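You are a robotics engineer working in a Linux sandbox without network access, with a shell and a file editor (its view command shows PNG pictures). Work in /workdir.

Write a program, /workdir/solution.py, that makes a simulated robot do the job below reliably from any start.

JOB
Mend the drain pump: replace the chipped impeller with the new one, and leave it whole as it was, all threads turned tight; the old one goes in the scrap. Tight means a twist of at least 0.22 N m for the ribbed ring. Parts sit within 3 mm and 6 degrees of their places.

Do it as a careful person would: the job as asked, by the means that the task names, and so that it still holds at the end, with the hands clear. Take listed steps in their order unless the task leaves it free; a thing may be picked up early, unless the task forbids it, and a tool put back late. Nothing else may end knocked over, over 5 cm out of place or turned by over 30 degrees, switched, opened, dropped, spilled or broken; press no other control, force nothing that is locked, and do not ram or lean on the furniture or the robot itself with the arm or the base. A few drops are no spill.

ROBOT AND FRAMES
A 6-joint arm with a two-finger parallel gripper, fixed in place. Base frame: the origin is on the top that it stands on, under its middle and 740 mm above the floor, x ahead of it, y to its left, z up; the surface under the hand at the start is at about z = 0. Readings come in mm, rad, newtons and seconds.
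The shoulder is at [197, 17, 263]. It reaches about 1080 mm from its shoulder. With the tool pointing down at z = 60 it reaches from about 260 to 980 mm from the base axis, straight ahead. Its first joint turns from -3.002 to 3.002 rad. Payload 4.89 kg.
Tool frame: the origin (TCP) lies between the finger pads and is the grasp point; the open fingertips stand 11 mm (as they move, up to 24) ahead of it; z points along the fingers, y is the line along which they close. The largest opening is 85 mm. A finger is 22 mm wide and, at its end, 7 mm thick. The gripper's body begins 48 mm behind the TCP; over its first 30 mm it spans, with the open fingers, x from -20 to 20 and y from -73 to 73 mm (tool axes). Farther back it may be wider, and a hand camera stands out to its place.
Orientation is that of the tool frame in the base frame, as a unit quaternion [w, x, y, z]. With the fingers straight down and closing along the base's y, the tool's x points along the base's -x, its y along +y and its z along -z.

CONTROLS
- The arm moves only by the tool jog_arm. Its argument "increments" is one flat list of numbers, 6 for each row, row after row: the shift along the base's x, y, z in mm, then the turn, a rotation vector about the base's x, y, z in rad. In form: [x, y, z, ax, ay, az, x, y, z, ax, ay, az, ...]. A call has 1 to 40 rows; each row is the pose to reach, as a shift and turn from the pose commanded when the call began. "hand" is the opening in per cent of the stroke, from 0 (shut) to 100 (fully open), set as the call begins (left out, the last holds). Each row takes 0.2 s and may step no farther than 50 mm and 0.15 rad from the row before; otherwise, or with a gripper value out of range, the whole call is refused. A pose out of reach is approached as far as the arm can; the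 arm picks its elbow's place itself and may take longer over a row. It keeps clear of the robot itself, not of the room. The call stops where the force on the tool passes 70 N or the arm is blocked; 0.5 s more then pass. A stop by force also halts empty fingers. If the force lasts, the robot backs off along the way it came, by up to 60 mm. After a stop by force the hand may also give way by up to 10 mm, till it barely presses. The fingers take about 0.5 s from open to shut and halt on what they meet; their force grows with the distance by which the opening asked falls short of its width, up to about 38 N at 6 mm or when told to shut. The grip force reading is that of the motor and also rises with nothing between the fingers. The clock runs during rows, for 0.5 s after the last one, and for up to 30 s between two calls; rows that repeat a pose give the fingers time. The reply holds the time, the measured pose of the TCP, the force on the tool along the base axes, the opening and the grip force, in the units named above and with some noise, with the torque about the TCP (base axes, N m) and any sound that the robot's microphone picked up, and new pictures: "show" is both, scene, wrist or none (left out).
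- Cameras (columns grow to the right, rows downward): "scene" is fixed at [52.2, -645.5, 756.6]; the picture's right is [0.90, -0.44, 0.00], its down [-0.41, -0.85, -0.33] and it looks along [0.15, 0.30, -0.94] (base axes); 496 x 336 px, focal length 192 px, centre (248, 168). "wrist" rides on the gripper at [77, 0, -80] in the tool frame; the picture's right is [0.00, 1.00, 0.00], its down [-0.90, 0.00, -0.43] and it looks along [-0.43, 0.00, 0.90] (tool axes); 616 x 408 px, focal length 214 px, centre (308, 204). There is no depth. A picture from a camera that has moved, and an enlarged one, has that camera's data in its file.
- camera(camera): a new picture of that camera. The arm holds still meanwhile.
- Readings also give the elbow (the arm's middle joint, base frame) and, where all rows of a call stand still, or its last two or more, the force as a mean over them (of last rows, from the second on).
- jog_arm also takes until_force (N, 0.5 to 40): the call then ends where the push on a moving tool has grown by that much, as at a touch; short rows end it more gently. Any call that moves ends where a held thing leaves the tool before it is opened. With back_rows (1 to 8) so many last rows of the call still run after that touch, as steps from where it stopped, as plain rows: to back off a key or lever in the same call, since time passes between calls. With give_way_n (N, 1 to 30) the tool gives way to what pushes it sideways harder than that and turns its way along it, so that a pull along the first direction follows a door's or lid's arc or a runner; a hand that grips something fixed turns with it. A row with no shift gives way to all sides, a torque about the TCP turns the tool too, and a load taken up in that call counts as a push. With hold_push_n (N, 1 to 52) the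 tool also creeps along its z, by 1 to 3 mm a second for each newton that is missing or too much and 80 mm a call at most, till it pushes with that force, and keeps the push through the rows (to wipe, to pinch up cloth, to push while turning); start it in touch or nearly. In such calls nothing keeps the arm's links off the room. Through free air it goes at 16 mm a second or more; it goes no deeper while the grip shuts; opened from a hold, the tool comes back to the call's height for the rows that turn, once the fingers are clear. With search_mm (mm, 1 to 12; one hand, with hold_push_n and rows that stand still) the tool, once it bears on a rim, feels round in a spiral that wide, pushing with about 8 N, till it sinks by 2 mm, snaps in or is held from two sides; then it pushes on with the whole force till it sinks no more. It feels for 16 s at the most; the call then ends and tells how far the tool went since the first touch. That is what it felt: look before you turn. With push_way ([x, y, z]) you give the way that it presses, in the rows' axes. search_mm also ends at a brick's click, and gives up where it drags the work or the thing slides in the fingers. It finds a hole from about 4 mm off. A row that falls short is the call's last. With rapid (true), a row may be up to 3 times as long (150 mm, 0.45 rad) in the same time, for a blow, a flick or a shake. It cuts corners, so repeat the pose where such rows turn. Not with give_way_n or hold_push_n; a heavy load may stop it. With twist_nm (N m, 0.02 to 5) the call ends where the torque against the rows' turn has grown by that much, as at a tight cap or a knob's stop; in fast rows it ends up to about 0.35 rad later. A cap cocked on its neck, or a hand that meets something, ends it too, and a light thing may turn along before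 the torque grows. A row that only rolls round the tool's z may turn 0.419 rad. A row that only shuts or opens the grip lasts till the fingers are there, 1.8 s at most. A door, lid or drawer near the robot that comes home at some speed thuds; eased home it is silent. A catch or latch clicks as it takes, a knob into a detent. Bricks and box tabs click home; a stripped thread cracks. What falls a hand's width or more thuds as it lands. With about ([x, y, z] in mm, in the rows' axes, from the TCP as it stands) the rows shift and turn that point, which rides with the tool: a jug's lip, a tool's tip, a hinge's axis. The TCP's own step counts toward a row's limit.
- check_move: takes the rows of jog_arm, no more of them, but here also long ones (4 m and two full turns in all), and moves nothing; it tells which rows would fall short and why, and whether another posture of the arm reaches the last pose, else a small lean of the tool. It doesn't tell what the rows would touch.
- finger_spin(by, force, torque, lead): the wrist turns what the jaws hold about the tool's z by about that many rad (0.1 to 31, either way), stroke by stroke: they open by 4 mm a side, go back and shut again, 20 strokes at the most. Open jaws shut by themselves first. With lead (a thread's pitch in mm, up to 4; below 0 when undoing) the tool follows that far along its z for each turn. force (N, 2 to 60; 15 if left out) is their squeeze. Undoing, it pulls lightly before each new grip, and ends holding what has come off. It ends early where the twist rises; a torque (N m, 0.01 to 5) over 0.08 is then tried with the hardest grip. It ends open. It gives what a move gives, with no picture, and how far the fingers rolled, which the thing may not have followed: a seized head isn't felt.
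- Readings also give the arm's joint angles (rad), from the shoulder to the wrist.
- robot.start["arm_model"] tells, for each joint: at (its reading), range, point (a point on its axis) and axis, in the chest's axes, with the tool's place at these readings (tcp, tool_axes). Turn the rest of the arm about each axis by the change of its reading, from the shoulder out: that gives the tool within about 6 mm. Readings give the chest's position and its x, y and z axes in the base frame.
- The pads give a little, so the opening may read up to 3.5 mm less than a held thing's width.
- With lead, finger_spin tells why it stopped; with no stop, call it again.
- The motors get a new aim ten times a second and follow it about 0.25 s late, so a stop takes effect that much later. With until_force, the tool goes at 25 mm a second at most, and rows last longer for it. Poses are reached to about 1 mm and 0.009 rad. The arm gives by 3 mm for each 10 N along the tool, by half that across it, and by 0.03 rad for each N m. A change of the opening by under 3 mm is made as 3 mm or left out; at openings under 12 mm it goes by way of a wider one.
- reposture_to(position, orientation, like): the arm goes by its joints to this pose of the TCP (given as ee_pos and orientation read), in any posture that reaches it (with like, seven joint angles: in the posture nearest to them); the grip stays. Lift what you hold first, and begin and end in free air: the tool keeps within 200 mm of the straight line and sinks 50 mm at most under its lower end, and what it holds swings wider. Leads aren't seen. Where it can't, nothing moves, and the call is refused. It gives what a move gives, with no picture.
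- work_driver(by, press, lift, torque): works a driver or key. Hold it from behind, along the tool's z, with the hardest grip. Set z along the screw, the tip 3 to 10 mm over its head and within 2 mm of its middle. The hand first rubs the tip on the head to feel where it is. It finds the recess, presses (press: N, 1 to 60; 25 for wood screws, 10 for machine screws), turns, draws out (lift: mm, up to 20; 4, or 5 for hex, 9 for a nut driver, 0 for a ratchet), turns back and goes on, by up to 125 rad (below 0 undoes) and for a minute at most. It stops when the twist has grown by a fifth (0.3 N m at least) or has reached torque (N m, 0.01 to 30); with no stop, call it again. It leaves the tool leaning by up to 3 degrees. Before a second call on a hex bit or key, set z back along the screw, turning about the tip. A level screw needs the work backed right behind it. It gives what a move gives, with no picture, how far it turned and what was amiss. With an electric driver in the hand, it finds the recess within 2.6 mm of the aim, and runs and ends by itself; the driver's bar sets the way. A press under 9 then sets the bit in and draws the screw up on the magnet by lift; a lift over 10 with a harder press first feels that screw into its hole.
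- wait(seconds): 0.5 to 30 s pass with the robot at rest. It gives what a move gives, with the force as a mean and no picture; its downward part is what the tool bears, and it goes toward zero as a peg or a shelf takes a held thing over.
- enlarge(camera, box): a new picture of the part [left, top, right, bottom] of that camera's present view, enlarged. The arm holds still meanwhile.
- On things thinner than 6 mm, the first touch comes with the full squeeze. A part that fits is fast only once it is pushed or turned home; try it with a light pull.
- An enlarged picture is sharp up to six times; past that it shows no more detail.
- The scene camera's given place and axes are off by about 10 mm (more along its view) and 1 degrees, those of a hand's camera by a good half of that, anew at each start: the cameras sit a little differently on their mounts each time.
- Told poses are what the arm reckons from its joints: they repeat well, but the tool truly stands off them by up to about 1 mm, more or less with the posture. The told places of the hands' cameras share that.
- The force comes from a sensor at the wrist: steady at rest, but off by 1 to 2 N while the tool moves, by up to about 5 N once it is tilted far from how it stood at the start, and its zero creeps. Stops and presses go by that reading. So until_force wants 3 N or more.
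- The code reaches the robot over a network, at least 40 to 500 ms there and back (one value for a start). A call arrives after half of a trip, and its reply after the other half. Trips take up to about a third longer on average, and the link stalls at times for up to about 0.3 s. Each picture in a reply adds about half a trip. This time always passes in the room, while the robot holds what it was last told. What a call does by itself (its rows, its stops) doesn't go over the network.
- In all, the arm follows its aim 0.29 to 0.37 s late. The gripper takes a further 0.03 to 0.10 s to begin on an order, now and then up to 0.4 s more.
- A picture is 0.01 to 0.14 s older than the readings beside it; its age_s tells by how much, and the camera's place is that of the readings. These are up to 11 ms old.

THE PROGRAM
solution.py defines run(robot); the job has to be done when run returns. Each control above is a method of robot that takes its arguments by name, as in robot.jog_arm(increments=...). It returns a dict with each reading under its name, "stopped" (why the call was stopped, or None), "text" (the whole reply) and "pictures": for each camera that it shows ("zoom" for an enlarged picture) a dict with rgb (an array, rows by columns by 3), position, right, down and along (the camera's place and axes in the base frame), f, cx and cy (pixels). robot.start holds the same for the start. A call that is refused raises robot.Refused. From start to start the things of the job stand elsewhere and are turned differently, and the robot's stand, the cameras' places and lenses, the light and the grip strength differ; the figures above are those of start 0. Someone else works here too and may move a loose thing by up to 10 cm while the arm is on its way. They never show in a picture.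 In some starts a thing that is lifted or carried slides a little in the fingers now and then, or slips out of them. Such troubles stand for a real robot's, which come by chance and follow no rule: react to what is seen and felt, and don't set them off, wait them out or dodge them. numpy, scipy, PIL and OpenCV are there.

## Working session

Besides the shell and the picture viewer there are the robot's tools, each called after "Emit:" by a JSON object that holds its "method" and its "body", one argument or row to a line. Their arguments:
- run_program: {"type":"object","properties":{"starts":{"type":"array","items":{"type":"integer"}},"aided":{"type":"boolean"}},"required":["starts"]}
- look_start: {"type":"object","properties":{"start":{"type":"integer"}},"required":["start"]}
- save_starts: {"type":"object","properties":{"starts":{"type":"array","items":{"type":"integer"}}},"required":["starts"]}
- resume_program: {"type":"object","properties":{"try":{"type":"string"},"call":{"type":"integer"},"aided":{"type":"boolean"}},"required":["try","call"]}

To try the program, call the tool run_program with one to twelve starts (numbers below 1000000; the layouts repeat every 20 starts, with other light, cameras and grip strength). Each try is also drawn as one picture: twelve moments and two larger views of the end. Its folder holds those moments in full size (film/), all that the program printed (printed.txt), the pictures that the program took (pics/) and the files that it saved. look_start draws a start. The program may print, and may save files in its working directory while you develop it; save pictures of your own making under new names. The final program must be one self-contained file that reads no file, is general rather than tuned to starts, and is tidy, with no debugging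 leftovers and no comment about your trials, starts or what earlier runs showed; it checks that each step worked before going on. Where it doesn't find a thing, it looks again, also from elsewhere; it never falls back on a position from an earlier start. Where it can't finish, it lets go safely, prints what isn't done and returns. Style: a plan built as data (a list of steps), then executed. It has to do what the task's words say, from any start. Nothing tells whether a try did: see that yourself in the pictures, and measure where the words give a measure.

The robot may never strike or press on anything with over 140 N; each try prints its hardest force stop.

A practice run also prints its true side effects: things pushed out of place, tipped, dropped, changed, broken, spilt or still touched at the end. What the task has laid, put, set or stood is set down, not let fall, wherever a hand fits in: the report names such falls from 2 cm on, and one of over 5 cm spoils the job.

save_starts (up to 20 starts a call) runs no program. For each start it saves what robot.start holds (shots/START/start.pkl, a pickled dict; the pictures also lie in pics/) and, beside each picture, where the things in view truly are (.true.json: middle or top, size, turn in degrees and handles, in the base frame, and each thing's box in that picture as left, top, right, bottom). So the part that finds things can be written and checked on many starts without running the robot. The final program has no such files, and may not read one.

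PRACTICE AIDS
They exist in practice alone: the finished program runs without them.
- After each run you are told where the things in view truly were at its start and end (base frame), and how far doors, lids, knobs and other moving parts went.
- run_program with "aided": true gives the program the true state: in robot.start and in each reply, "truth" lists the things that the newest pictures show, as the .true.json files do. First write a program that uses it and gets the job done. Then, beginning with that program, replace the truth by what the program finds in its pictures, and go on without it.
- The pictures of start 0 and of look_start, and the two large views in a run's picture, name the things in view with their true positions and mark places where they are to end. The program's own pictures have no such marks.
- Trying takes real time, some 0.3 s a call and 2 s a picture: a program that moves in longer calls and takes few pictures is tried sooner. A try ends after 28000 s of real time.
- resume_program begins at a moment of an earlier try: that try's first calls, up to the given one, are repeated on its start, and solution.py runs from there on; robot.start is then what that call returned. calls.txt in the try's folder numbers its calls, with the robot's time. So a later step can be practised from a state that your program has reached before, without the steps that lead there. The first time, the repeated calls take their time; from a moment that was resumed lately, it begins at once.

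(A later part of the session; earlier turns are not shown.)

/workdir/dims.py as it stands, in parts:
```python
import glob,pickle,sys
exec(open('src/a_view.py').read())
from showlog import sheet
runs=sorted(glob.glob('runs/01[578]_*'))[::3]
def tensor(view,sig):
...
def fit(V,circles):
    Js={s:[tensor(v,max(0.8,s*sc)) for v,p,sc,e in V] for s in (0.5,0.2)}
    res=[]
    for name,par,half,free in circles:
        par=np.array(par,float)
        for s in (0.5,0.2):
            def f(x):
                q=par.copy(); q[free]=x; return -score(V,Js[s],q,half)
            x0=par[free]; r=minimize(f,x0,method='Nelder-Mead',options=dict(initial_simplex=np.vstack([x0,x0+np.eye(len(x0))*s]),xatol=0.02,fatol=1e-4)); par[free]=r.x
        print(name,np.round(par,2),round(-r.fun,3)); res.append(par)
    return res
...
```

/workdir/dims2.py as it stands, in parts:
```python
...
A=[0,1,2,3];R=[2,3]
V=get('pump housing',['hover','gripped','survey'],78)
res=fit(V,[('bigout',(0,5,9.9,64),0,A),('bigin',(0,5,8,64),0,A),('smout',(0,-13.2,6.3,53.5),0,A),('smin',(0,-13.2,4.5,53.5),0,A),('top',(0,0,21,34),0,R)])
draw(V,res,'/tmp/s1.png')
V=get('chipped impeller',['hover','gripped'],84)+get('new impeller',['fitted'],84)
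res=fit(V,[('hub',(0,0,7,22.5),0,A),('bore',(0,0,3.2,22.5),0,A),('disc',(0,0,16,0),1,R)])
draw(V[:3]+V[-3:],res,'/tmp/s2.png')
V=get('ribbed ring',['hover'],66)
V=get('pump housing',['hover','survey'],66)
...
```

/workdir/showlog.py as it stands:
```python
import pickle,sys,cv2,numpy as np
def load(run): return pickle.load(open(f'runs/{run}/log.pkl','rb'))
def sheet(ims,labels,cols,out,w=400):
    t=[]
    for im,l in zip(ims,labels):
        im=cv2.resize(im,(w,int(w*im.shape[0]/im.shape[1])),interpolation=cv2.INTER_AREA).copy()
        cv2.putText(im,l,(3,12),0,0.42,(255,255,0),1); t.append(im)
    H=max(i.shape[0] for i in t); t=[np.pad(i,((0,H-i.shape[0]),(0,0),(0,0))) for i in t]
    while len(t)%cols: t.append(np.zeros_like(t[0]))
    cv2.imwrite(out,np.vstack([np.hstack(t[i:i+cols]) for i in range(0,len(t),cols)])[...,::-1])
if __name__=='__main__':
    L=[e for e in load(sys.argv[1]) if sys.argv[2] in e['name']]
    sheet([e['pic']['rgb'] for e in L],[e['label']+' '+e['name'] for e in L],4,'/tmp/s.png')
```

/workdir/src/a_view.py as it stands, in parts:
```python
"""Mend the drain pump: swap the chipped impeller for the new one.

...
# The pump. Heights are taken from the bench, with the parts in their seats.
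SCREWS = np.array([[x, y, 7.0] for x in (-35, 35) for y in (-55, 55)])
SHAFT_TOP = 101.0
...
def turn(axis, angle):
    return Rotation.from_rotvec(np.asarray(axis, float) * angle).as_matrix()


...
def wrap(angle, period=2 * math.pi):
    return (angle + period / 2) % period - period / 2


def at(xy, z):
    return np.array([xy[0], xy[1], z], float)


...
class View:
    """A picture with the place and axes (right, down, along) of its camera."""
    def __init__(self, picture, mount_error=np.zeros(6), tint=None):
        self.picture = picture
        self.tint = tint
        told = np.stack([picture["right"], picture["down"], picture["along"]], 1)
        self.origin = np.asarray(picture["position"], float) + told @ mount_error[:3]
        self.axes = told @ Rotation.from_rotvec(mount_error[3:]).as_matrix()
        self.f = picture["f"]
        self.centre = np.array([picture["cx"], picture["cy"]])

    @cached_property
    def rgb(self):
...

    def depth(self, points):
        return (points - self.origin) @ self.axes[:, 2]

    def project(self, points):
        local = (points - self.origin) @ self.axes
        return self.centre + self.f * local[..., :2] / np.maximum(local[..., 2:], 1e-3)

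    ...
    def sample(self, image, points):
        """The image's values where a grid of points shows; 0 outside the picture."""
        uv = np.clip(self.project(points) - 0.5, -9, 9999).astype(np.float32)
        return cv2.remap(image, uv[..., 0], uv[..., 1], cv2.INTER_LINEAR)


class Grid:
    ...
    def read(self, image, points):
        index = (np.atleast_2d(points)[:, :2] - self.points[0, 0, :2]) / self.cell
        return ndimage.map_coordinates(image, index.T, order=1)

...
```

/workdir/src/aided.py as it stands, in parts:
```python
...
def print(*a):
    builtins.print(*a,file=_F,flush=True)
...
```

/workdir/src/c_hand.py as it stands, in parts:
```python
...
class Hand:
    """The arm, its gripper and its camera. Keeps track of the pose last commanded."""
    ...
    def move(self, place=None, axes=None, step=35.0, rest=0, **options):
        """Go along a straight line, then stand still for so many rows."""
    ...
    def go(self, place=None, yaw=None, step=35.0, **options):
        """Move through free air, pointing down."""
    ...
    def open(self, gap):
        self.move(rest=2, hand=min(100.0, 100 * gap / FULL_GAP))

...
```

View /tmp/s.png

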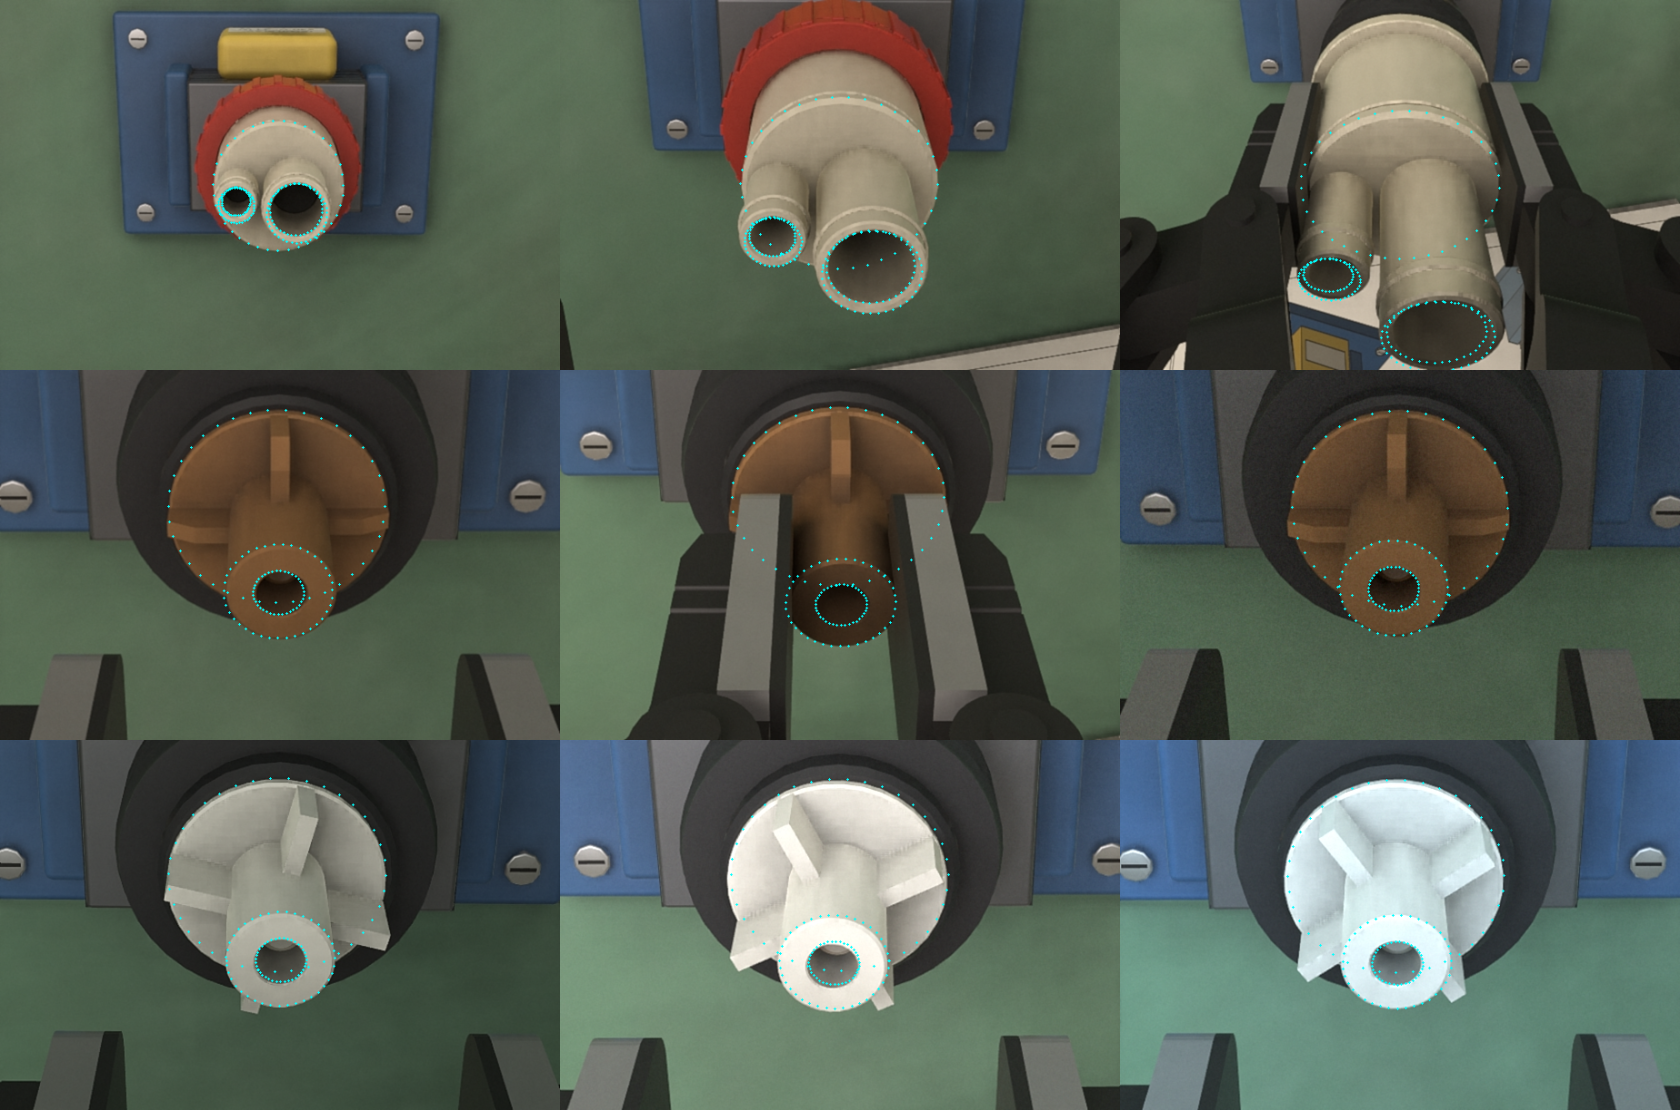

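```bash
cd /workdir && sed -i 's/\[x, y, 7.0\]/[x, y, 9.2]/' src/a_view.py && cat > src/b_parts.py <<'E'


# ---------------------------------------------------------------- the parts
# A pose is (x, y, z, yaw) of the middle of a part's underside. An edge is a list of
# (point, tangent, side) in the part's frame; it shows only to a camera on that side.

def rim(radius, z, x=0.0, facing=0):
    """A circle; facing is 1 if only its near half shows, -1 if only its far half."""
    angles = np.linspace(0, 2 * math.pi, 16 + int(1.5 * radius), endpoint=False)
    outward = np.stack([np.cos(angles), np.sin(angles), 0 * angles], 1)
    side = facing * outward if facing else np.tile(Z, (len(angles), 1))
    return np.stack([[x, 0, z] + radius * outward, np.cross(Z, outward), side], 1)


def vanes(z):
    """The long upper edges of an impeller's four vanes."""
    one = np.array([[[r, y, z], X, Z] for r in np.linspace(8.5, 15, 6) for y in (-1.2, 1.2)])
    return np.concatenate([one @ turn(Z, i * math.pi / 2).T for i in range(4)])


def edge_scores(view, edges, poses, blur):
    """How well the picture shows the edges at each pose, from 0 to 1; blur is in mm."""
    strength = view.edge_strength(max(0.8, round(blur * view.f / view.depth(poses[0, :3]), 1)))
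    scores = []
    for batch in np.array_split(poses, 1 + len(poses) // 1000):
        turns = Rotation.from_rotvec(batch[:, 3:] * Z).as_matrix().transpose(0, 2, 1)
        points, tangents, sides = (edges[:, i] @ turns for i in range(3))
        points += batch[:, None, :3]
        u, v = np.moveaxis(view.project(points + 0.1 * tangents) - view.project(points), -1, 0)
        uu, uv, vv = np.moveaxis(view.sample(strength, points), -1, 0)
        across = np.sqrt(np.abs(uu * v * v - 2 * uv * u * v + vv * u * u) / (u * u + v * v + 1e-12))
        along = np.sqrt(np.abs(uu + vv - across ** 2))
        step = np.maximum(across - along, 0)
        sight = view.origin - points
        shows = np.clip(5 * (sight * sides).sum(-1) / np.linalg.norm(sight, axis=-1), 0, 1)
        scores.append((shows * step / (step + 0.03)).sum(1) / shows.sum(1))
    return np.concatenate(scores)


def fit_pose(view, edges, guess, spread):
    """(score, pose) of the best match within the spread round the guess."""
    steps = np.array([1.0, 1.0, 1.5, 0.08])
    ranges = [step * np.arange(-(half // step), half // step + 1) for half, step in zip(spread, steps)]
    poses = guess + np.stack(np.meshgrid(*ranges, indexing="ij"), -1)
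    scores = edge_scores(view, edges, poses.reshape(-1, 4), 0.55).reshape(poses.shape[:-1])
    peaks = scores == ndimage.maximum_filter(scores, 3)
    moves = np.diag(steps)[np.array(spread) > 0]
    simplex = 0.4 * np.vstack([np.zeros(len(moves)), np.eye(len(moves))])
    fits = []
    for pose in poses[peaks][np.argsort(-scores[peaks])[:4]]:
        for blur in (0.4, 0.2):
            best = minimize(lambda m: -edge_scores(view, edges, (pose + m @ moves)[None], blur)[0],
                            simplex[0], method="Nelder-Mead",
                            options={"initial_simplex": simplex, "xatol": 0.02, "fatol": 1e-3})
            pose = pose + best.x @ moves
        fits.append((-best.fun, pose))
    return max(fits, key=lambda fit: fit[0])
E
python3 - <<'E'
s=open('/workdir/src/a_view.py').read()
s=s.replace('''        self.centre = np.array([picture["cx"], picture["cy"]])
''','''        self.centre = np.array([picture["cx"], picture["cy"]])
        self.strengths = {}
''')
s=s.replace('''    def depth(self, points):''','''    def edge_strength(self, blur):
        """Products (uu, uv, vv) of the brightness slopes, blurred by so many pixels."""
        if blur not in self.strengths:
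            v, u = np.gradient(cv2.GaussianBlur(np.log(self.rgb + 0.04), (0, 0), blur), axis=(0, 1))
            self.strengths[blur] = np.stack([u * u, u * v, v * v], -1).mean(2) * np.float32(blur ** 2)
        return self.strengths[blur]

    def depth(self, points):''')
open('/workdir/src/a_view.py','w').write(s)
E
cat > dims3.py <<'E'
import glob,pickle,sys,time
exec(open('src/a_view.py').read()); exec(open('src/b_parts.py').read())
from showlog import sheet
H={'pump housing':33,'ribbed ring':10,'new impeller':12,'chipped impeller':12}
def entries(name,labels,runs):
    for r in runs:
        for e in pickle.load(open(r+'/log.pkl','rb')):
            if e['name']==name and e['label'] in labels:
                v=View(e['pic'],e['me'],e['tint']); v.origin=v.origin+[0,0,2.2]
                c=np.array(e['truth']['centre'])+e['off']
                yield r,e,v,np.r_[c[:2],c[2]-H[name],np.radians(e['truth']['yaw'])+np.pi]
def overlay(v,edges,pose):
    im=v.picture['rgb'].copy(); R=turn(Z,pose[3]); P=edges[:,0]@R.T+pose[:3]; S=edges[:,2]@R.T
    for u,p,s in zip(v.project(P),P,S):
        if (v.origin-p)@s>0: cv2.circle(im,(int(u[0]*8-4),int(u[1]*8-4)),10,(0,255,255),-1,cv2.LINE_AA,3)
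    return im
ALL=sorted(glob.glob('runs/01[578]_*'))
if __name__=='__main__':
    def scan(D,f,As,Bs,top=4):
        M=np.array([[np.mean([edge_scores(v,f(a,b),p[None],0.2)[0] for v,p in D]) for b in Bs] for a in As])
        pk=(M==ndimage.maximum_filter(M,3)); idx=sorted(np.argwhere(pk).tolist(),key=lambda i:-M[i[0],i[1]])[:top]
        return [(round(float(As[i]),2),round(float(Bs[j]),2),round(float(M[i,j]),2)) for i,j in idx]
    def refined(name,labels,edges,spread):
        return [(v,fit_pose(v,edges,p,spread)[1]) for r,e,v,p in entries(name,labels,ALL[1::6]) if abs(e['tcp'][:2]-p[:2]).max()<5]
    ar=np.arange
    E=np.concatenate([rim(7,24),rim(3.15,24),rim(16,0,facing=1)])
    D=refined('new impeller',['hover','fitted','around'],E,(1,1,0,0))
    import __main__
    def vn(z,w): 
        one=np.array([[[r,y,z],X,Z] for r in np.linspace(8.5,15,6) for y in(-w,w)]); return np.concatenate([one@turn(Z,i*math.pi/2).T for i in range(4)])
    print('vanes',scan(D,vn,ar(1,15,.5),ar(0.8,1.7,.1)))
    print('hub',scan(D,rim,ar(2.5,7.6,.1),ar(23,25.1,.25)))
    print('disc',scan(D,lambda r,z:rim(r,z,facing=1),ar(15,17,.1),ar(-1,4,.25)))
    D=refined('chipped impeller',['hover'],E,(1,1,0,0))
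    for k in range(4): print('old vane',k,scan(D,lambda z,w:vn(z,w)[12*k:12*k+12],ar(1,15,.5),ar(0.8,1.7,.1),3))
    E=np.concatenate([rim(21.2,20),rim(28,20,facing=-1)])
    D=refined('ribbed ring',['hover','around'],E,(1,1,0,0))
    print('ring in',scan(D,rim,ar(20.5,23,.1),ar(19,21.1,.25)))
    print('ring out',scan(D,rim,ar(27,29.5,.1),ar(17,21.1,.5)),scan(D,lambda r,z:rim(r,z,facing=-1),ar(27,29.5,.1),ar(17,21.1,.5)))
    print('ring bot',scan(D,lambda r,z:rim(r,z,facing=1),ar(27,29.5,.1),ar(-1,3,.5)))
    E=np.concatenate([rim(7.9,66,5),rim(4.4,56,-13.2)])
    D=refined('pump housing',['hover','around','fitted'],E,(1,1,0,.08))
    print('big',scan(D,lambda r,z:rim(r,z,5),ar(7.5,11,.1),ar(65,67,.25),3))
    print('small',scan(D,lambda r,z:rim(r,z,-13.2),ar(4,7,.1),ar(55,57,.25),3))
    print('body',scan(D,lambda r,z:rim(r,z,facing=1),ar(20,22,.2),ar(33,40,.5),3))
    print('flange',scan(D,lambda r,z:rim(r,z,facing=1),ar(23.8,25.5,.1),ar(-1,6,.5),3))
E
time python3 dims3.py
```

```text
vanes [(12.5, 1.3, 0.48), (5.0, 1.6, 0.18), (2.5, 1.3, 0.17), (6.5, 1.6, 0.16)]
hub [(3.2, 24.0, 0.86), (7.0, 23.75, 0.74), (5.2, 24.5, 0.03), (4.9, 25.0, 0.03)]
disc [(15.8, 1.0, 0.87)]
old vane 0 [(1.5, 0.8, 0.49), (6.0, 1.2, 0.45), (5.0, 1.6, 0.41)]
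old vane 1 [(9.5, 1.3, 0.85), (4.0, 1.3, 0.71)]
old vane 2 [(3.0, 1.6, 0.49), (8.5, 1.2, 0.46), (4.0, 1.0, 0.31)]
old vane 3 [(1.5, 1.6, 0.03), (4.0, 1.6, 0.03), (14.5, 1.6, 0.02)]
ring in [(21.5, 20.0, 0.84)]
ring out [(28.3, 20.0, 0.67), (28.9, 19.0, 0.6)] [(28.5, 19.5, 0.74), (28.2, 20.0, 0.73), (28.8, 19.0, 0.73), (27.8, 20.5, 0.72)]
ring bot [(28.9, 2.0, 0.65), (28.6, 1.0, 0.64), (28.3, 0.0, 0.64), (27.9, -1.0, 0.61)]
big [(7.9, 66.0, 0.81), (10.0, 66.25, 0.69), (8.5, 66.75, 0.53)]
small [(4.4, 56.0, 0.85), (6.4, 56.25, 0.64), (6.1, 56.75, 0.58)]
body [(20.8, 36.5, 0.65), (21.0, 33.5, 0.5), (20.0, 38.0, 0.41)]
flange [(24.5, 2.0, 0.65), (24.7, 5.5, 0.58), (25.1, 5.5, 0.56)]
real	0m12.622s
user	0m11.720s
sys	0m1.015s
```

```bash
cd /workdir && sed -i 's/for y in (-1.2, 1.2)/for y in (-1.3, 1.3)/' src/b_parts.py && cat > t3.py <<'E'
from dims3 import *
from multiprocessing import Pool
IMP=[rim(7,24),rim(3.2,24),rim(16,0,facing=1)]
E={'new impeller':np.concatenate(IMP+[vanes(12.5)]),'chipped impeller':np.concatenate(IMP+[vanes(8.5)]),
 'ribbed ring':np.concatenate([rim(21.5,20),rim(28.3,20),rim(28.3,0,facing=1)]),
 'pump housing':np.concatenate([rim(7.9,66,5),rim(10,66,5),rim(4.4,56,-13.2),rim(6.4,56,-13.2),rim(21,36,facing=1),rim(24.5,2,facing=1)])}
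PER={'new impeller':np.pi/2,'chipped impeller':np.pi/2,'ribbed ring':0,'pump housing':2*np.pi}
def job(a):
    name,labels,free=a; rng=np.random.default_rng(0); out=[]; t0=time.time()
    for r,e,v,p in entries(name,labels,ALL[::2]):
        if abs(e['tcp'][:2]-p[:2]).max()>5: continue
        per=PER[name]
        sp=np.array([8,8,0,per/2]) if free==0 else np.array([3,3,7.5,min(per/2,0.5)])
        g=p+rng.uniform(-.7,.7,4)*sp
        s,q=fit_pose(v,E[name],g,sp); d=q-p; d[3]=np.degrees(wrap(d[3],per)) if per else 0
        out.append(np.r_[s,d])
        if abs(d[:2]).max()>1.2 or abs(d[2])>1.6 or abs(d[3])>3: print('  !',r,e['label'],name,np.round(out[-1],2),'tilt',e['truth']['tilt'])
    o=np.array(out)
    return f"{name} {labels} free{free} n={len(o)} score min {o[:,0].min():.2f} med {np.median(o[:,0]):.2f} mean {np.round(np.median(o[:,1:],0),2)} sd {np.round(o[:,1:].std(0),2)} t={(time.time()-t0)/len(o):.2f}"
J=[('pump housing',['hover','fitted','end'],0),('pump housing',['around'],0),('pump housing',['fitted','end'],1),('pump housing',['carried','lifted'],1),
('new impeller',['hover','around'],0),('new impeller',['fitted'],1),('new impeller',['carried','over'],1),
('chipped impeller',['hover','left'],0),('chipped impeller',['hover'],1),('chipped impeller',['carried','lifted'],1),
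('ribbed ring',['hover','around'],0),('ribbed ring',['carried','lifted'],1),('ribbed ring',['pushed'],1)]
if __name__=='__main__':
    cv2.setNumThreads(1)
    with Pool(2) as P:
        for l in P.imap(job,J): print(l,flush=True)
E
time OMP_NUM_THREADS=1 python3 t3.py
```

```text
pump housing ['hover', 'fitted', 'end'] free0 n=85 score min 0.65 med 0.75 mean [-0.18 -0.08  0.   -0.32] sd [0.35 0.33 0.   0.27] t=0.82
pump housing ['around'] free0 n=17 score min 0.50 med 0.53 mean [-0.49 -0.07  0.   -0.15] sd [0.63 0.36 0.   0.98] t=0.90
pump housing ['fitted', 'end'] free1 n=34 score min 0.67 med 0.73 mean [ 0.16 -0.19 -0.56 -0.41] sd [0.38 0.36 0.31 0.26] t=0.40
pump housing ['carried', 'lifted'] free1 n=68 score min 0.47 med 0.54 mean [ 0.3  -0.01 -0.66 -0.5 ] sd [0.62 0.4  0.34 0.47] t=0.39
new impeller ['hover', 'around'] free0 n=35 score min 0.58 med 0.66 mean [-0.52  0.11  0.   -0.04] sd [0.49 0.43 0.   0.28] t=0.23
new impeller ['fitted'] free1 n=17 score min 0.64 med 0.67 mean [ 0.83 -0.32 -1.94  0.07] sd [0.24 0.17 0.27 0.29] t=0.35
new impeller ['carried', 'over'] free1 n=34 score min 0.43 med 0.47 mean [ 1.25 -0.05 -1.9  -0.12] sd [0.46 0.36 0.69 8.57] t=0.34
chipped impeller ['hover', 'left'] free0 n=34 score min 0.54 med 0.58 mean [-0.18 -0.09  0.   -0.18] sd [0.35 0.33 0.   0.7 ] t=0.23
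chipped impeller ['hover'] free1 n=17 score min 0.57 med 0.60 mean [ 1.26 -0.12 -2.46 -0.79] sd [0.22 0.23 0.42 0.32] t=0.36
chipped impeller ['carried', 'lifted'] free1 n=34 score min 0.46 med 0.51 mean [ 1.31  0.17 -1.9   0.15] sd [0.31 0.44 0.46 0.76] t=0.32
ribbed ring ['hover', 'around'] free0 n=36 score min 0.71 med 0.74 mean [ 0.01 -0.07  0.    0.  ] sd [0.44 0.23 0.   0.  ] t=0.13
ribbed ring ['carried', 'lifted'] free1 n=68 score min 0.63 med 0.71 mean [ 0.17  0.   -0.46  0.  ] sd [0.33 0.48 0.35 0.  ] t=0.19
ribbed ring ['pushed'] free1 n=17 score min 0.40 med 0.47 mean [ 0.36 -0.06 -0.55  0.  ] sd [0.5  0.4  0.67 0.  ] t=0.19
  ! runs/018_start23 end pump housing [ 0.66 -0.61 -1.2   0.   -0.53] tilt 0
  ! runs/015_start0 hover chipped impeller [ 0.6   1.02  0.29 -1.72 -0.49] tilt 0
  ! runs/015_start11 hover chipped impeller [ 0.58  1.51 -0.24 -2.98 -0.13] tilt 0
  ! runs/015_start2 hover chipped impeller [ 0.59  1.75 -0.26 -3.41 -0.79] tilt 0
  ! runs/015_start4 hover chipped impeller [ 0.57  1.49 -0.32 -3.12 -0.78] tilt 0
  ! runs/015_start8 hover chipped impeller [ 0.6   1.24 -0.34 -2.93 -1.2 ] tilt 0
  ! runs/017_start13 hover chipped impeller [ 0.6   1.38 -0.09 -2.66 -0.9 ] tilt 0
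  ! runs/017_start15 hover chipped impeller [ 0.59  1.47 -0.05 -2.29 -0.8 ] tilt 0
  ! runs/017_start17 hover chipped impeller [ 0.59  1.44  0.14 -2.16 -0.57] tilt 0
  ! runs/017_start19 hover chipped impeller [ 0.6   1.18  0.11 -2.24 -0.2 ] tilt 0
  ! runs/017_start21 hover chipped impeller [ 0.59  1.26 -0.09 -2.7  -0.81] tilt 0
  ! runs/017_start5 hover chipped impeller [ 0.61  1.13 -0.27 -2.46 -0.31] tilt 0
  ! runs/018_start23 hover chipped impeller [ 0.6   0.98 -0.69 -2.73 -1.12] tilt 0
  ! runs/018_start25 hover chipped impeller [ 0.61  1.06 -0.13 -2.6  -0.73] tilt 0
  ! runs/018_start27 hover chipped impeller [ 0.61  1.21  0.22 -2.38 -1.03] tilt 0
  ! runs/018_start29 hover chipped impeller [ 0.58  1.28 -0.07 -2.02 -0.48] tilt 0
  ! runs/018_start31 hover chipped impeller [ 0.6   0.99 -0.12 -2.44 -0.87] tilt 0
  ! runs/018_start33 hover chipped impeller [ 0.58  1.56 -0.19 -2.11 -1.26] tilt 0
  ! runs/018_start23 lifted ribbed ring [ 0.69  0.63 -1.31  0.26  0.  ] tilt 0
  ! runs/015_start11 around pump housing [ 0.52 -1.45 -0.24  0.    0.35] tilt 0
  ! runs/018_start25 around pump housing [ 0.53 -1.22  0.29  0.    0.34] tilt 0
  ! runs/018_start29 around pump housing [ 0.51  1.01 -0.2   0.   -3.78] tilt 0
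  ! runs/015_start4 lifted pump housing [ 0.54  1.22  0.07 -1.3  -0.71] tilt 0
  ! runs/015_start4 lifted pump housing [ 0.55  1.26 -0.33 -0.74 -0.42] tilt 0
  ! runs/017_start17 lifted pump housing [ 0.54  1.35  0.23 -1.22 -0.6 ] tilt 0
  ! runs/018_start29 lifted pump housing [ 0.55  1.25  0.07 -0.67 -0.46] tilt 0
  ! runs/018_start29 carried pump housing [ 0.53  1.73  0.29 -1.12 -0.84] tilt 0
  ! runs/015_start2 around new impeller [ 0.66 -1.28 -0.48  0.   -0.29] tilt 0
  ! runs/015_start0 fitted new impeller [ 0.65  0.9  -0.23 -2.15  0.02] tilt 0
  ! runs/015_start11 fitted new impeller [ 0.68  0.89 -0.5  -2.36  0.1 ] tilt 0
  ! runs/015_start2 fitted new impeller [ 0.7   0.74 -0.53 -2.23 -0.09] tilt 0
  ! runs/015_start4 fitted new impeller [ 0.71  1.02 -0.42 -1.91 -0.42] tilt 0
  ! runs/015_start8 fitted new impeller [ 0.64  0.64 -0.56 -1.98 -0.07] tilt 0
  ! runs/017_start13 fitted new impeller [ 0.67  0.81 -0.22 -2.05 -0.68] tilt 0
  ! runs/017_start15 fitted new impeller [ 0.7   0.68 -0.17 -2.01 -0.01] tilt 0
  ! runs/017_start17 fitted new impeller [ 0.64  1.04 -0.32 -1.94  0.15] tilt 0
  ! runs/017_start19 fitted new impeller [ 0.66  0.82 -0.18 -1.81  0.42] tilt 0
  ! runs/017_start21 fitted new impeller [ 0.65  1.45 -0.12 -2.18  0.2 ] tilt 0
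  ! runs/017_start5 fitted new impeller [ 0.68  1.15 -0.31 -2.01  0.5 ] tilt 0
  ! runs/018_start23 fitted new impeller [ 0.64  0.81 -0.82 -1.89  0.07] tilt 0
  ! runs/018_start25 fitted new impeller [ 0.64  0.83 -0.4  -1.77  0.08] tilt 0
  ! runs/018_start31 fitted new impeller [ 0.64  0.73 -0.29 -1.77 -0.26] tilt 0
  ! runs/018_start33 fitted new impeller [ 0.68  1.28 -0.51 -1.42  0.26] tilt 0
  ! runs/015_start0 over new impeller [ 0.47  1.3   0.9  -1.88 -0.27] tilt 0
  ! runs/015_start11 carried new impeller [ 0.5   1.31 -0.69 -1.77  0.15] tilt 0
  ! runs/015_start11 over new impeller [ 0.51  1.16  0.08 -2.01 -1.08] tilt 0
  ! runs/015_start2 carried new impeller [ 0.45  1.58 -0.07 -2.77  9.71] tilt 0
  ! runs/015_start2 over new impeller [ 0.49  1.77  0.14 -3.12 -0.65] tilt 0
  ! runs/015_start4 carried new impeller [ 0.46  1.27 -0.29 -1.91 -1.31] tilt 0
  ! runs/015_start8 carried new impeller [ 0.48  1.06 -0.21 -2.16 -0.37] tilt 0
  ! runs/015_start8 over new impeller [ 0.46  1.71 -0.53 -2.73 -0.14] tilt 0
  ! runs/017_start13 carried new impeller [  0.43   1.21  -0.43  -2.49 -19.48] tilt 0
  ! runs/017_start13 over new impeller [  0.43   2.09   0.16  -2.72 -18.34] tilt 0
  ! runs/017_start15 carried new impeller [ 0.53  1.45  0.19 -1.84  0.51] tilt 0
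  ! runs/017_start15 over new impeller [ 0.52  2.58  0.13 -3.15 -0.27] tilt 0
  ! runs/017_start17 carried new impeller [ 0.49  1.77  0.47 -1.75  0.43] tilt 0
  ! runs/017_start17 over new impeller [ 0.47  1.51  0.76 -1.84  1.21] tilt 0
  ! runs/017_start19 carried new impeller [ 0.44  1.77 -0.17 -1.96 18.28] tilt 0
  ! runs/017_start19 over new impeller [ 0.44  1.23  0.28 -2.38 35.87] tilt 0
  ! runs/017_start21 carried new impeller [ 0.44  1.17  0.03 -2.04  0.45] tilt 0
  ! runs/017_start5 carried new impeller [ 0.5   1.28  0.15 -1.61  0.35] tilt 0
  ! runs/017_start5 over new impeller [ 0.49  1.12  0.18 -1.85 -0.33] tilt 0
  ! runs/018_start23 carried new impeller [ 0.48  1.28 -0.46 -2.3   0.1 ] tilt 0
  ! runs/018_start25 carried new impeller [ 0.5   1.41 -0.24 -1.58  0.44] tilt 0
  ! runs/018_start25 over new impeller [ 0.47  1.59 -0.41 -2.09  0.54] tilt 0
  ! runs/018_start27 carried new impeller [ 0.46  0.95 -0.48 -1.89 -0.41] tilt 0
  ! runs/018_start27 over new impeller [ 0.46  0.79 -0.21 -2.18 -2.  ] tilt 0
  ! runs/018_start29 carried new impeller [ 0.48  1.05 -0.03 -1.73 -0.66] tilt 0
  ! runs/018_start29 over new impeller [ 0.43  1.62 -0.38 -2.43  9.06] tilt 0
  ! runs/018_start31 carried new impeller [ 0.48  1.23  0.2  -2.38 -0.34] tilt 0
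  ! runs/015_start0 lifted chipped impeller [ 0.51  1.41  0.65 -2.22 -0.26] tilt 0
  ! runs/015_start0 carried chipped impeller [ 0.48  1.45  0.92 -1.84  0.16] tilt 0
  ! runs/015_start11 lifted chipped impeller [ 0.51  1.09 -0.22 -1.63  0.06] tilt 0
  ! runs/015_start11 carried chipped impeller [ 0.49  2.11  0.2  -1.62 -0.34] tilt 0
  ! runs/015_start2 lifted chipped impeller [ 0.5   1.77 -0.05 -2.87  0.28] tilt 1
  ! runs/015_start2 carried chipped impeller [ 0.51  1.5   0.32 -2.47  0.77] tilt 1
  ! runs/015_start4 lifted chipped impeller [ 0.55  1.13  0.2  -1.83  0.49] tilt 0
  ! runs/015_start4 carried chipped impeller [ 0.52  1.67 -0.03 -2.48  0.19] tilt 0
  ! runs/015_start8 carried chipped impeller [ 0.48  1.04 -0.2  -2.55 -0.31] tilt 0
  ! runs/017_start13 lifted chipped impeller [ 0.51  1.42 -0.47 -2.36 -0.8 ] tilt 0
  ! runs/017_start13 carried chipped impeller [ 0.49  1.47  0.36 -2.27  0.01] tilt 0
  ! runs/017_start15 lifted chipped impeller [ 0.54  1.61  0.13 -1.74 -0.26] tilt 0
  ! runs/017_start15 carried chipped impeller [ 0.53  1.26  0.41 -2.71 -0.08] tilt 0
  ! runs/017_start17 carried chipped impeller [ 0.52  1.15  0.29 -2.44 -1.16] tilt 0
  ! runs/017_start19 lifted chipped impeller [ 0.52  1.27  0.48 -2.02  0.5 ] tilt 0
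  ! runs/017_start19 carried chipped impeller [ 0.49  0.96  0.35 -1.9   0.71] tilt 0
  ! runs/017_start21 lifted chipped impeller [ 0.5   1.11 -0.2  -1.7  -0.27] tilt 0
  ! runs/017_start21 carried chipped impeller [ 0.49  1.32  0.04 -1.48  0.2 ] tilt 0
  ! runs/017_start5 lifted chipped impeller [ 0.52  1.61  0.21 -1.91  0.16] tilt 0
  ! runs/017_start5 carried chipped impeller [ 0.48  1.05  0.29 -1.32  3.17] tilt 0
  ! runs/018_start23 lifted chipped impeller [ 0.51  1.28 -1.27 -2.58  0.15] tilt 0
  ! runs/018_start23 carried chipped impeller [ 0.49  1.31 -0.55 -2.09  0.55] tilt 0
  ! runs/018_start25 lifted chipped impeller [ 0.48  1.25  0.45 -2.38  1.31] tilt 2
  ! runs/018_start25 carried chipped impeller [ 0.46  1.59  0.37 -1.7   1.31] tilt 2
  ! runs/018_start27 lifted chipped impeller [ 0.5   1.31  0.05 -2.14 -0.77] tilt 0
  ! runs/018_start27 carried chipped impeller [ 0.5   1.3   0.29 -2.55 -0.09] tilt 0
  ! runs/018_start29 lifted chipped impeller [ 0.53  1.48 -0.14 -1.13  0.5 ] tilt 0
  ! runs/018_start29 carried chipped impeller [ 0.51  2.18  0.3  -1.57  0.83] tilt 0
  ! runs/018_start31 lifted chipped impeller [ 0.51  0.67 -0.34 -1.87 -0.08] tilt 0
  ! runs/018_start31 carried chipped impeller [ 0.47  1.24  0.21 -2.19 -0.01] tilt 0
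  ! runs/018_start33 lifted chipped impeller [ 0.53  1.7  -0.74 -1.7  -0.79] tilt 0
  ! runs/018_start33 carried chipped impeller [ 0.52  1.73 -0.6  -1.13  0.16] tilt 0
  ! runs/017_start5 pushed ribbed ring [ 0.47  0.83 -0.08 -1.69  0.  ] tilt 0
  ! runs/018_start33 pushed ribbed ring [ 0.44  1.42 -0.3  -1.08  0.  ] tilt 0
real	1m41.644s
user	3m6.974s
sys	0m8.006s
```

```bash
cd /workdir && cat > t4.py <<'E'
from dims3 import *
from multiprocessing import Pool
def imp(d,dz,h,vz): return np.concatenate([rim(h,24),rim(3.2,24),rim(d,dz,facing=1),vanes(vz)])
def job(a):
    tag,name,labels,edges=a; out=[]
    for r,e,v,p in entries(name,labels,ALL[::3]):
        if abs(e['tcp'][:2]-p[:2]).max()>5: continue
        s,q=fit_pose(v,edges,p,(2,2,3,0.09 if name!='ribbed ring' else 0)); d=q-p; d[3]=np.degrees(d[3]); out.append(np.r_[s,d])
    o=np.array(out)
    return f"{tag} {name} {labels} n={len(o)} score {np.median(o[:,0]):.2f} med {np.round(np.median(o[:,1:],0),2)} sd {np.round(o[:,1:].std(0),2)}"
J=[]
for par in [(15.8,0,7,12.5),(15.7,0,6.9,12.5),(15.8,1,6.9,12.5),(15.6,0,6.9,12.5)]:
    J+=[(par,'new impeller',['fitted'],imp(*par)),(par,'new impeller',['hover'],imp(*par)),(par,'new impeller',['carried'],imp(*par)),(par,'chipped impeller',['hover','carried'],imp(*par[:3],8.5))]
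if __name__=='__main__':
    cv2.setNumThreads(1)
    with Pool(2) as P:
        for l in P.imap(job,J): print(l,flush=True)
E
time OMP_NUM_THREADS=1 python3 t4.py
```

```text
(15.8, 0, 7, 12.5) new impeller ['fitted'] n=11 score 0.67 med [ 0.42 -0.33 -1.07  0.01] sd [0.21 0.2  0.25 0.29]
(15.8, 0, 7, 12.5) new impeller ['hover'] n=13 score 0.73 med [ 0.62  0.11 -1.98 -0.11] sd [0.57 0.37 0.39 0.29]
(15.8, 0, 7, 12.5) new impeller ['carried'] n=11 score 0.47 med [ 0.76 -0.05 -1.08 -0.44] sd [0.54 0.19 0.7  0.95]
(15.8, 0, 7, 12.5) chipped impeller ['hover', 'carried'] n=23 score 0.58 med [ 0.92 -0.02 -1.56 -0.39] sd [0.39 0.34 0.56 0.67]
(15.7, 0, 6.9, 12.5) new impeller ['fitted'] n=11 score 0.67 med [-0.02 -0.32 -0.27  0.03] sd [0.24 0.19 0.27 0.27]
(15.7, 0, 6.9, 12.5) new impeller ['hover'] n=13 score 0.73 med [ 0.17  0.14 -0.99 -0.15] sd [0.45 0.35 0.37 0.27]
(15.7, 0, 6.9, 12.5) new impeller ['carried'] n=11 score 0.46 med [ 0.33  0.12 -0.82  0.17] sd [0.46 0.24 0.57 1.09]
(15.7, 0, 6.9, 12.5) chipped impeller ['hover', 'carried'] n=23 score 0.58 med [ 0.44 -0.04 -0.88 -0.25] sd [0.3  0.34 0.33 0.59]
(15.8, 1, 6.9, 12.5) new impeller ['fitted'] n=11 score 0.68 med [-0.35 -0.34  0.52 -0.05] sd [0.24 0.2  0.31 0.26]
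(15.8, 1, 6.9, 12.5) new impeller ['hover'] n=13 score 0.73 med [-0.24  0.18 -0.12 -0.12] sd [0.42 0.36 0.46 0.24]
(15.8, 1, 6.9, 12.5) new impeller ['carried'] n=11 score 0.47 med [-0.18 -0.03 -0.14  0.03] sd [0.64 0.2  0.64 0.58]
(15.8, 1, 6.9, 12.5) chipped impeller ['hover', 'carried'] n=23 score 0.58 med [-0.1  -0.01 -0.   -0.25] sd [0.41 0.32 0.46 0.57]
(15.6, 0, 6.9, 12.5) new impeller ['fitted'] n=11 score 0.67 med [-0.11 -0.32  0.1   0.01] sd [0.26 0.19 0.32 0.27]
(15.6, 0, 6.9, 12.5) new impeller ['hover'] n=13 score 0.73 med [-0.11  0.15 -0.39 -0.14] sd [0.41 0.36 0.39 0.25]
(15.6, 0, 6.9, 12.5) new impeller ['carried'] n=11 score 0.47 med [-0.02 -0.04 -0.31 -0.34] sd [0.52 0.23 0.6  0.86]
(15.6, 0, 6.9, 12.5) chipped impeller ['hover', 'carried'] n=23 score 0.58 med [ 0.25 -0.04 -0.53 -0.28] sd [0.3  0.33 0.35 0.59]
real	0m16.536s
user	0m27.292s
sys	0m2.917s
```

```bash
cd /workdir && cat > src/x_reach.py <<'E'

def run(robot):
    h=Hand(robot); F=open('dev.txt','w')
    h.go(at(h.aim,400)); h.go([255,-500,400],0); h.go([255,-500,250])
    for z in (38,110,200):
        print('z',z,file=F)
        for y in range(-500,-901,-80):
            row=''
            for x in range(-100,121,20):
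                d=np.array([x,y,z])-h.aim
                r=robot.check_move(increments=[d[0],d[1],0,0,0,0,*map(float,d),0,0,0])
                row+=' X' if 'would fall short' in r else ' .'
            print(y,row,file=F,flush=True)
    d=np.array([0,-560,38])-h.aim
    print(robot.check_move(increments=[d[0],d[1],0,0,0,0,*map(float,d),0,0,0])['text'],file=F)
    h.move([20,-400,250]); print(h.reading['stopped'],h.reading['text'],file=F)
    r=robot.jog_arm(increments=[0,0,5,0,0,0]); print(r['text'],file=F)
    r=robot.jog_arm(increments=[30,0,0,0,0,0]); print(r['text'][:300],list(r),file=F,flush=True)
E
cat src/a_view.py src/c_hand.py src/x_reach.py > solution.py; for d in runs/01[578]_*; do grep -E "fitted pump|end pump" $d/dev.txt | sed 's/.*yaw \(\S*\).*/\1/' | tr '\n' ' '; echo -n '| '; done
```

```text
-90.0 -90.0 | -98.0 -98.0 | -90.0 -99.0 | -90.0 -90.0 | -90.0 -90.0 | -90.0 -90.0 | -94.0 -94.0 | | | -88.0 -88.0 | -90.0 -91.0 | -82.0 -82.0 | -90.0 -88.0 | -90.0 -90.0 | -90.0 -90.0 | | -97.0 -98.0 | -90.0 -90.0 | -93.0 -93.0 | -95.0 -95.0 | -90.0 -90.0 | -92.0 -92.0 | -90.0 -90.0 | -90.0 -90.0 | -90.0 -90.0 | -90.0 -90.0 | -90.0 -90.0 | -90.0 -90.0 | -90.0 -93.0 | -90.0 -90.0 | -90.0 -90.0 | -90.0 -90.0 | -90.0 -82.0 | -90.0 -90.0 | -97.0 -97.0 | -90.0 -106.0 | 
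```

Emit:
{"method": "run_program", "body": {
  "starts": [7],
  "aided": true
}}

```text
start 7: the program ran to its end; ended at 20 s after 223 calls; force stops 0; side effects: none; picture: runs/019_start7/film.png
truly, at the start (base frame, mm): new impeller middle [320.0, -348.0, 12.0], turned 179.0 degrees; pump housing middle [255.0, -450.0, 111.0], turned -90.0 degrees; ribbed ring middle [255.0, -450.0, 76.0], turned -90.0 degrees; scrap top [214.0, -785.0, 4.0], turned -90.0 degrees; drain pump leaflet middle [502.0, -441.0, 133.0], turned -95.0 degrees; scrap tray middle [214.0, -785.0, 13.0], turned -90.0 degrees
truly, at the end (base frame, mm): new impeller middle [320.0, -348.0, 12.0], turned 179.0 degrees; pump housing middle [255.0, -450.0, 111.0], turned -90.0 degrees; ribbed ring middle [255.0, -450.0, 76.0], turned -90.0 degrees; scrap top [214.0, -785.0, 4.0], turned -90.0 degrees; drain pump leaflet middle [502.0, -441.0, 133.0], turned -95.0 degrees
```

```bash
cd /workdir && cat runs/019_start7/dev.txt | cut -c1-700
```

```text
z 38
-500  X X X X X X X . . . . .
-580  X X X X X X . . . . . .
-660  X X X . . . . . . . . .
-740  . . . . . . . . . . . .
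-820  . . . . . . . . . . . .
-900  X X X X X X X X X X X X
z 110
-500  X X X X X X X . . . . .
-580  X X X X X X . . . . . .
-660  X X X . . . . . . . . .
-740  . . . . . . . . . . . .
-820  . . . . . . . . . . . .
-900  X X X X X X X X X X X X
z 200
-500  X X X X . . . . . . . .
-580  X X X X X X . . . . . .
-660  X X X . . . . . . . . .
-740  . . . . . . . . . . . .
-820  . . . . . . . . . . . .
-900  X X X X X X X X X X X X
would fall short: row 2 (row 2: the arm would meet the robot's body; short by 168.0 mm and 0.0 rad; another posture of the arm reaches the last pose)
None time: 18.2
ee_pos: [65.5, -418.7, 250.0]
orientation: [0.001, 0.0, 1.0, 0.0]
force: [0.5, -0.3, -0.5]
torque: [0.05, 0.06, 0.0]
finger_gap: 85.1
gripper_force: 0.1
joint angles: [-1.885, -0.105, 0.0, 2.192, 2.087, 1.569, -1.885]
elbow: [79.9, 40.0, 685.9]
out of reach, approached as far as the arm can: row 7 (row 7: the arm would meet the robot's body; short by 17.0 mm and 0.0 rad)
joints allow a turn about the tool's z of: [4.887, -1.047]
chest position: [-0.0, -0.2, 263.1]
chest axes: [[1.0, 0.0, 0.0], [0.0, 1.0, 0.0], [0.0, 0.0, 1.0]]
time: 19.1
ee_pos: [65.6, -418.7, 255.3]
orientation: [0.0, 0.0, 1.0, 0.0]
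force: [1.1, 0.2, -0.8]
torque: [-0.03, 0.12, -0.01]
finger_gap: 85.1
gripper_force: 0.0
joint angles: [-1.883, -0.112, 0.0, 2.182, 2.07, 1.571, -1.883]
elbow: [81.1, 42.9, 685.1]
joints allow a turn about the tool's z of: [4.887, -1.047]
chest position: [-0.0, -0.2, 263.1]
chest axes: [[1.0, 0.0, 0.0], [0.0, 1.0, 0.0], [0.0, 0.0, 1.0]]
time: 20.0
ee_pos: [95.4, -418.9, 255.6]
orientation: [-0.001, 0.0, 1.0, 0.0]
force: [0.4, 0.0, -1.0]
torque: [-0.01, 0.02, 0.01]
finger_gap: 85.1
gripper_force: 0.2
joint angles: [-1.81, -0.106, 0.0, 2.178, 2.072, 1.573, -1.81]
elbow: [77.8, 42.0, 685.9]
joints allow a turn about the tool's z of: [ ['stopped', 'text', 'time', 'ee_pos', 'orientation', 'force', 'torque', 'finger_gap', 'gripper_force', 'joint angles', 'elbow', "joints allow a turn about the tool's z of", 'chest position', 'chest axes', 'truth', 'pictures']
```

```bash
cd /workdir && for r in 018_start31 018_start34 018_start33 015_start8 018_start29; do echo == $r; grep palm runs/$r/dev.txt; tail -7 runs/$r/dev.txt | cut -c1-150; done; grep -h "ring at" runs/01[578]*/dev.txt | sed 's/.* \([0-9.]*\) *\]/\1/' | tr '\n' ' '
```

```text
== 018_start31
palm 96.1
ring at [ 305.2 -501.1  105. ]
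  252 pushed ribbed ring seen c [ 304.8 -502.3   86. ] rel [ 0.3 -1.1 19. ] yaw -148.0 tilt 0 gap 57.4
spin  [ 305.3 -501.1  101.4] 71.1 4.503
spin  [ 305.  -500.2   97.7] 71.1 4.503
spin  [ 304.8 -500.1   96.4] 71.1 4.503
spin the twist at the wrist rose to the torque asked for [ 305.4 -500.6   96.8] 71.1 3.246
  354 end pump housing seen c [ 304.8 -501.3  111. ] rel [ 0.1 -0.3 69.3] yaw -82.0 tilt 0 gap 85.1
== 018_start34
palm 95.7
  255 carried ribbed ring seen c [ 255.2 -450.   170. ] rel [ 0.2 -0.4 14.8] yaw -146.0 tilt 0 gap 56.8
ring at [ 255.6 -449.7   97.3]
  262 pushed ribbed ring seen c [ 255.2 -450.    82. ] rel [ 0.5 -0.4 15.3] yaw -146.0 tilt 0 gap 56.8
spin  [ 255.4 -449.8   95.8] 71.2 4.503
spin  [ 254.9 -450.1   95.8] 71.2 4.503
spin the twist at the wrist rose to the torque asked for [ 255.3 -449.9   96.3] 71.2 3.595
  334 end pump housing seen c [ 255.2 -450.   111. ] rel [ 0.2  0.1 68.8] yaw -106.0 tilt 0 gap 85.2
== 018_start33
palm 95.7
ring at [ 305.5 -500.1  104.5]
  271 pushed ribbed ring seen c [ 304.9 -499.8   86. ] rel [ 0.5  0.3 18.5] yaw -149.0 tilt 0 gap 57.1
spin  [ 305.4 -500.1  102.8] 71.3 4.503
spin  [ 305.2 -499.7   97.3] 71.3 4.503
spin  [ 305.1 -499.6   96.1] 71.3 4.503
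spin the twist at the wrist rose to the torque asked for [ 305.2 -500.    96.9] 71.3 2.985
  372 end pump housing seen c [ 304.9 -499.8  111. ] rel [-0.2  0.  69.2] yaw -97.0 tilt 0 gap 85.3
== 015_start8
palm 96.2
ring at [ 304.4 -501.4  105.1]
  236 pushed ribbed ring seen c [ 305.5 -501.1   86. ] rel [-1.1  0.3 19.1] yaw -148.0 tilt 0 gap 57.3
spin  [ 304.7 -501.1  103.2] 71.2 4.503
spin  [ 304.9 -500.7   96.7] 71.2 4.503
spin  [ 304.8 -500.9   96.4] 71.2 4.503
spin the twist at the wrist rose to the torque asked for [ 304.8 -501.1   97.2] 71.2 2.985
  333 end pump housing seen c [ 304.5 -501.1  111. ] rel [ 0.4 -0.2 69. ] yaw -91.0 tilt 0 gap 85.1
== 018_start29
palm 96.4
  247 carried ribbed ring seen c [ 254.8 -549.1  166. ] rel [-0.4  0.4 19. ] yaw -176.0 tilt 0 gap 58.0
ring at [ 254.4 -550.3  100.9]
  256 pushed ribbed ring seen c [ 254.8 -550.1   82. ] rel [-0.5  0.2 18.9] yaw -176.0 tilt 0 gap 57.6
spin  [ 254.9 -550.6   98.6] 72.0 4.503
spin  [ 254.7 -550.4   96.8] 72.0 4.503
spin the twist at the wrist rose to the torque asked for [ 254.7 -550.4   97.6] 71.6 3.595
  327 end pump housing seen c [ 254.8 -550.1  111. ] rel [-0.3 -0.2 68.5] yaw -90.0 tilt 0 gap 85.2
101.6 101.4 126.4 100.9 101.3 101.6 101.2 101.1 105.1 100.8  101.5 101.2 126.3 126.7 101.7 100.7 101.2 101.2 101.5  101.3 101.3 100.7 101.2 125.8 101.2 100.9 100.8  101.3 104.5 97.3 
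```

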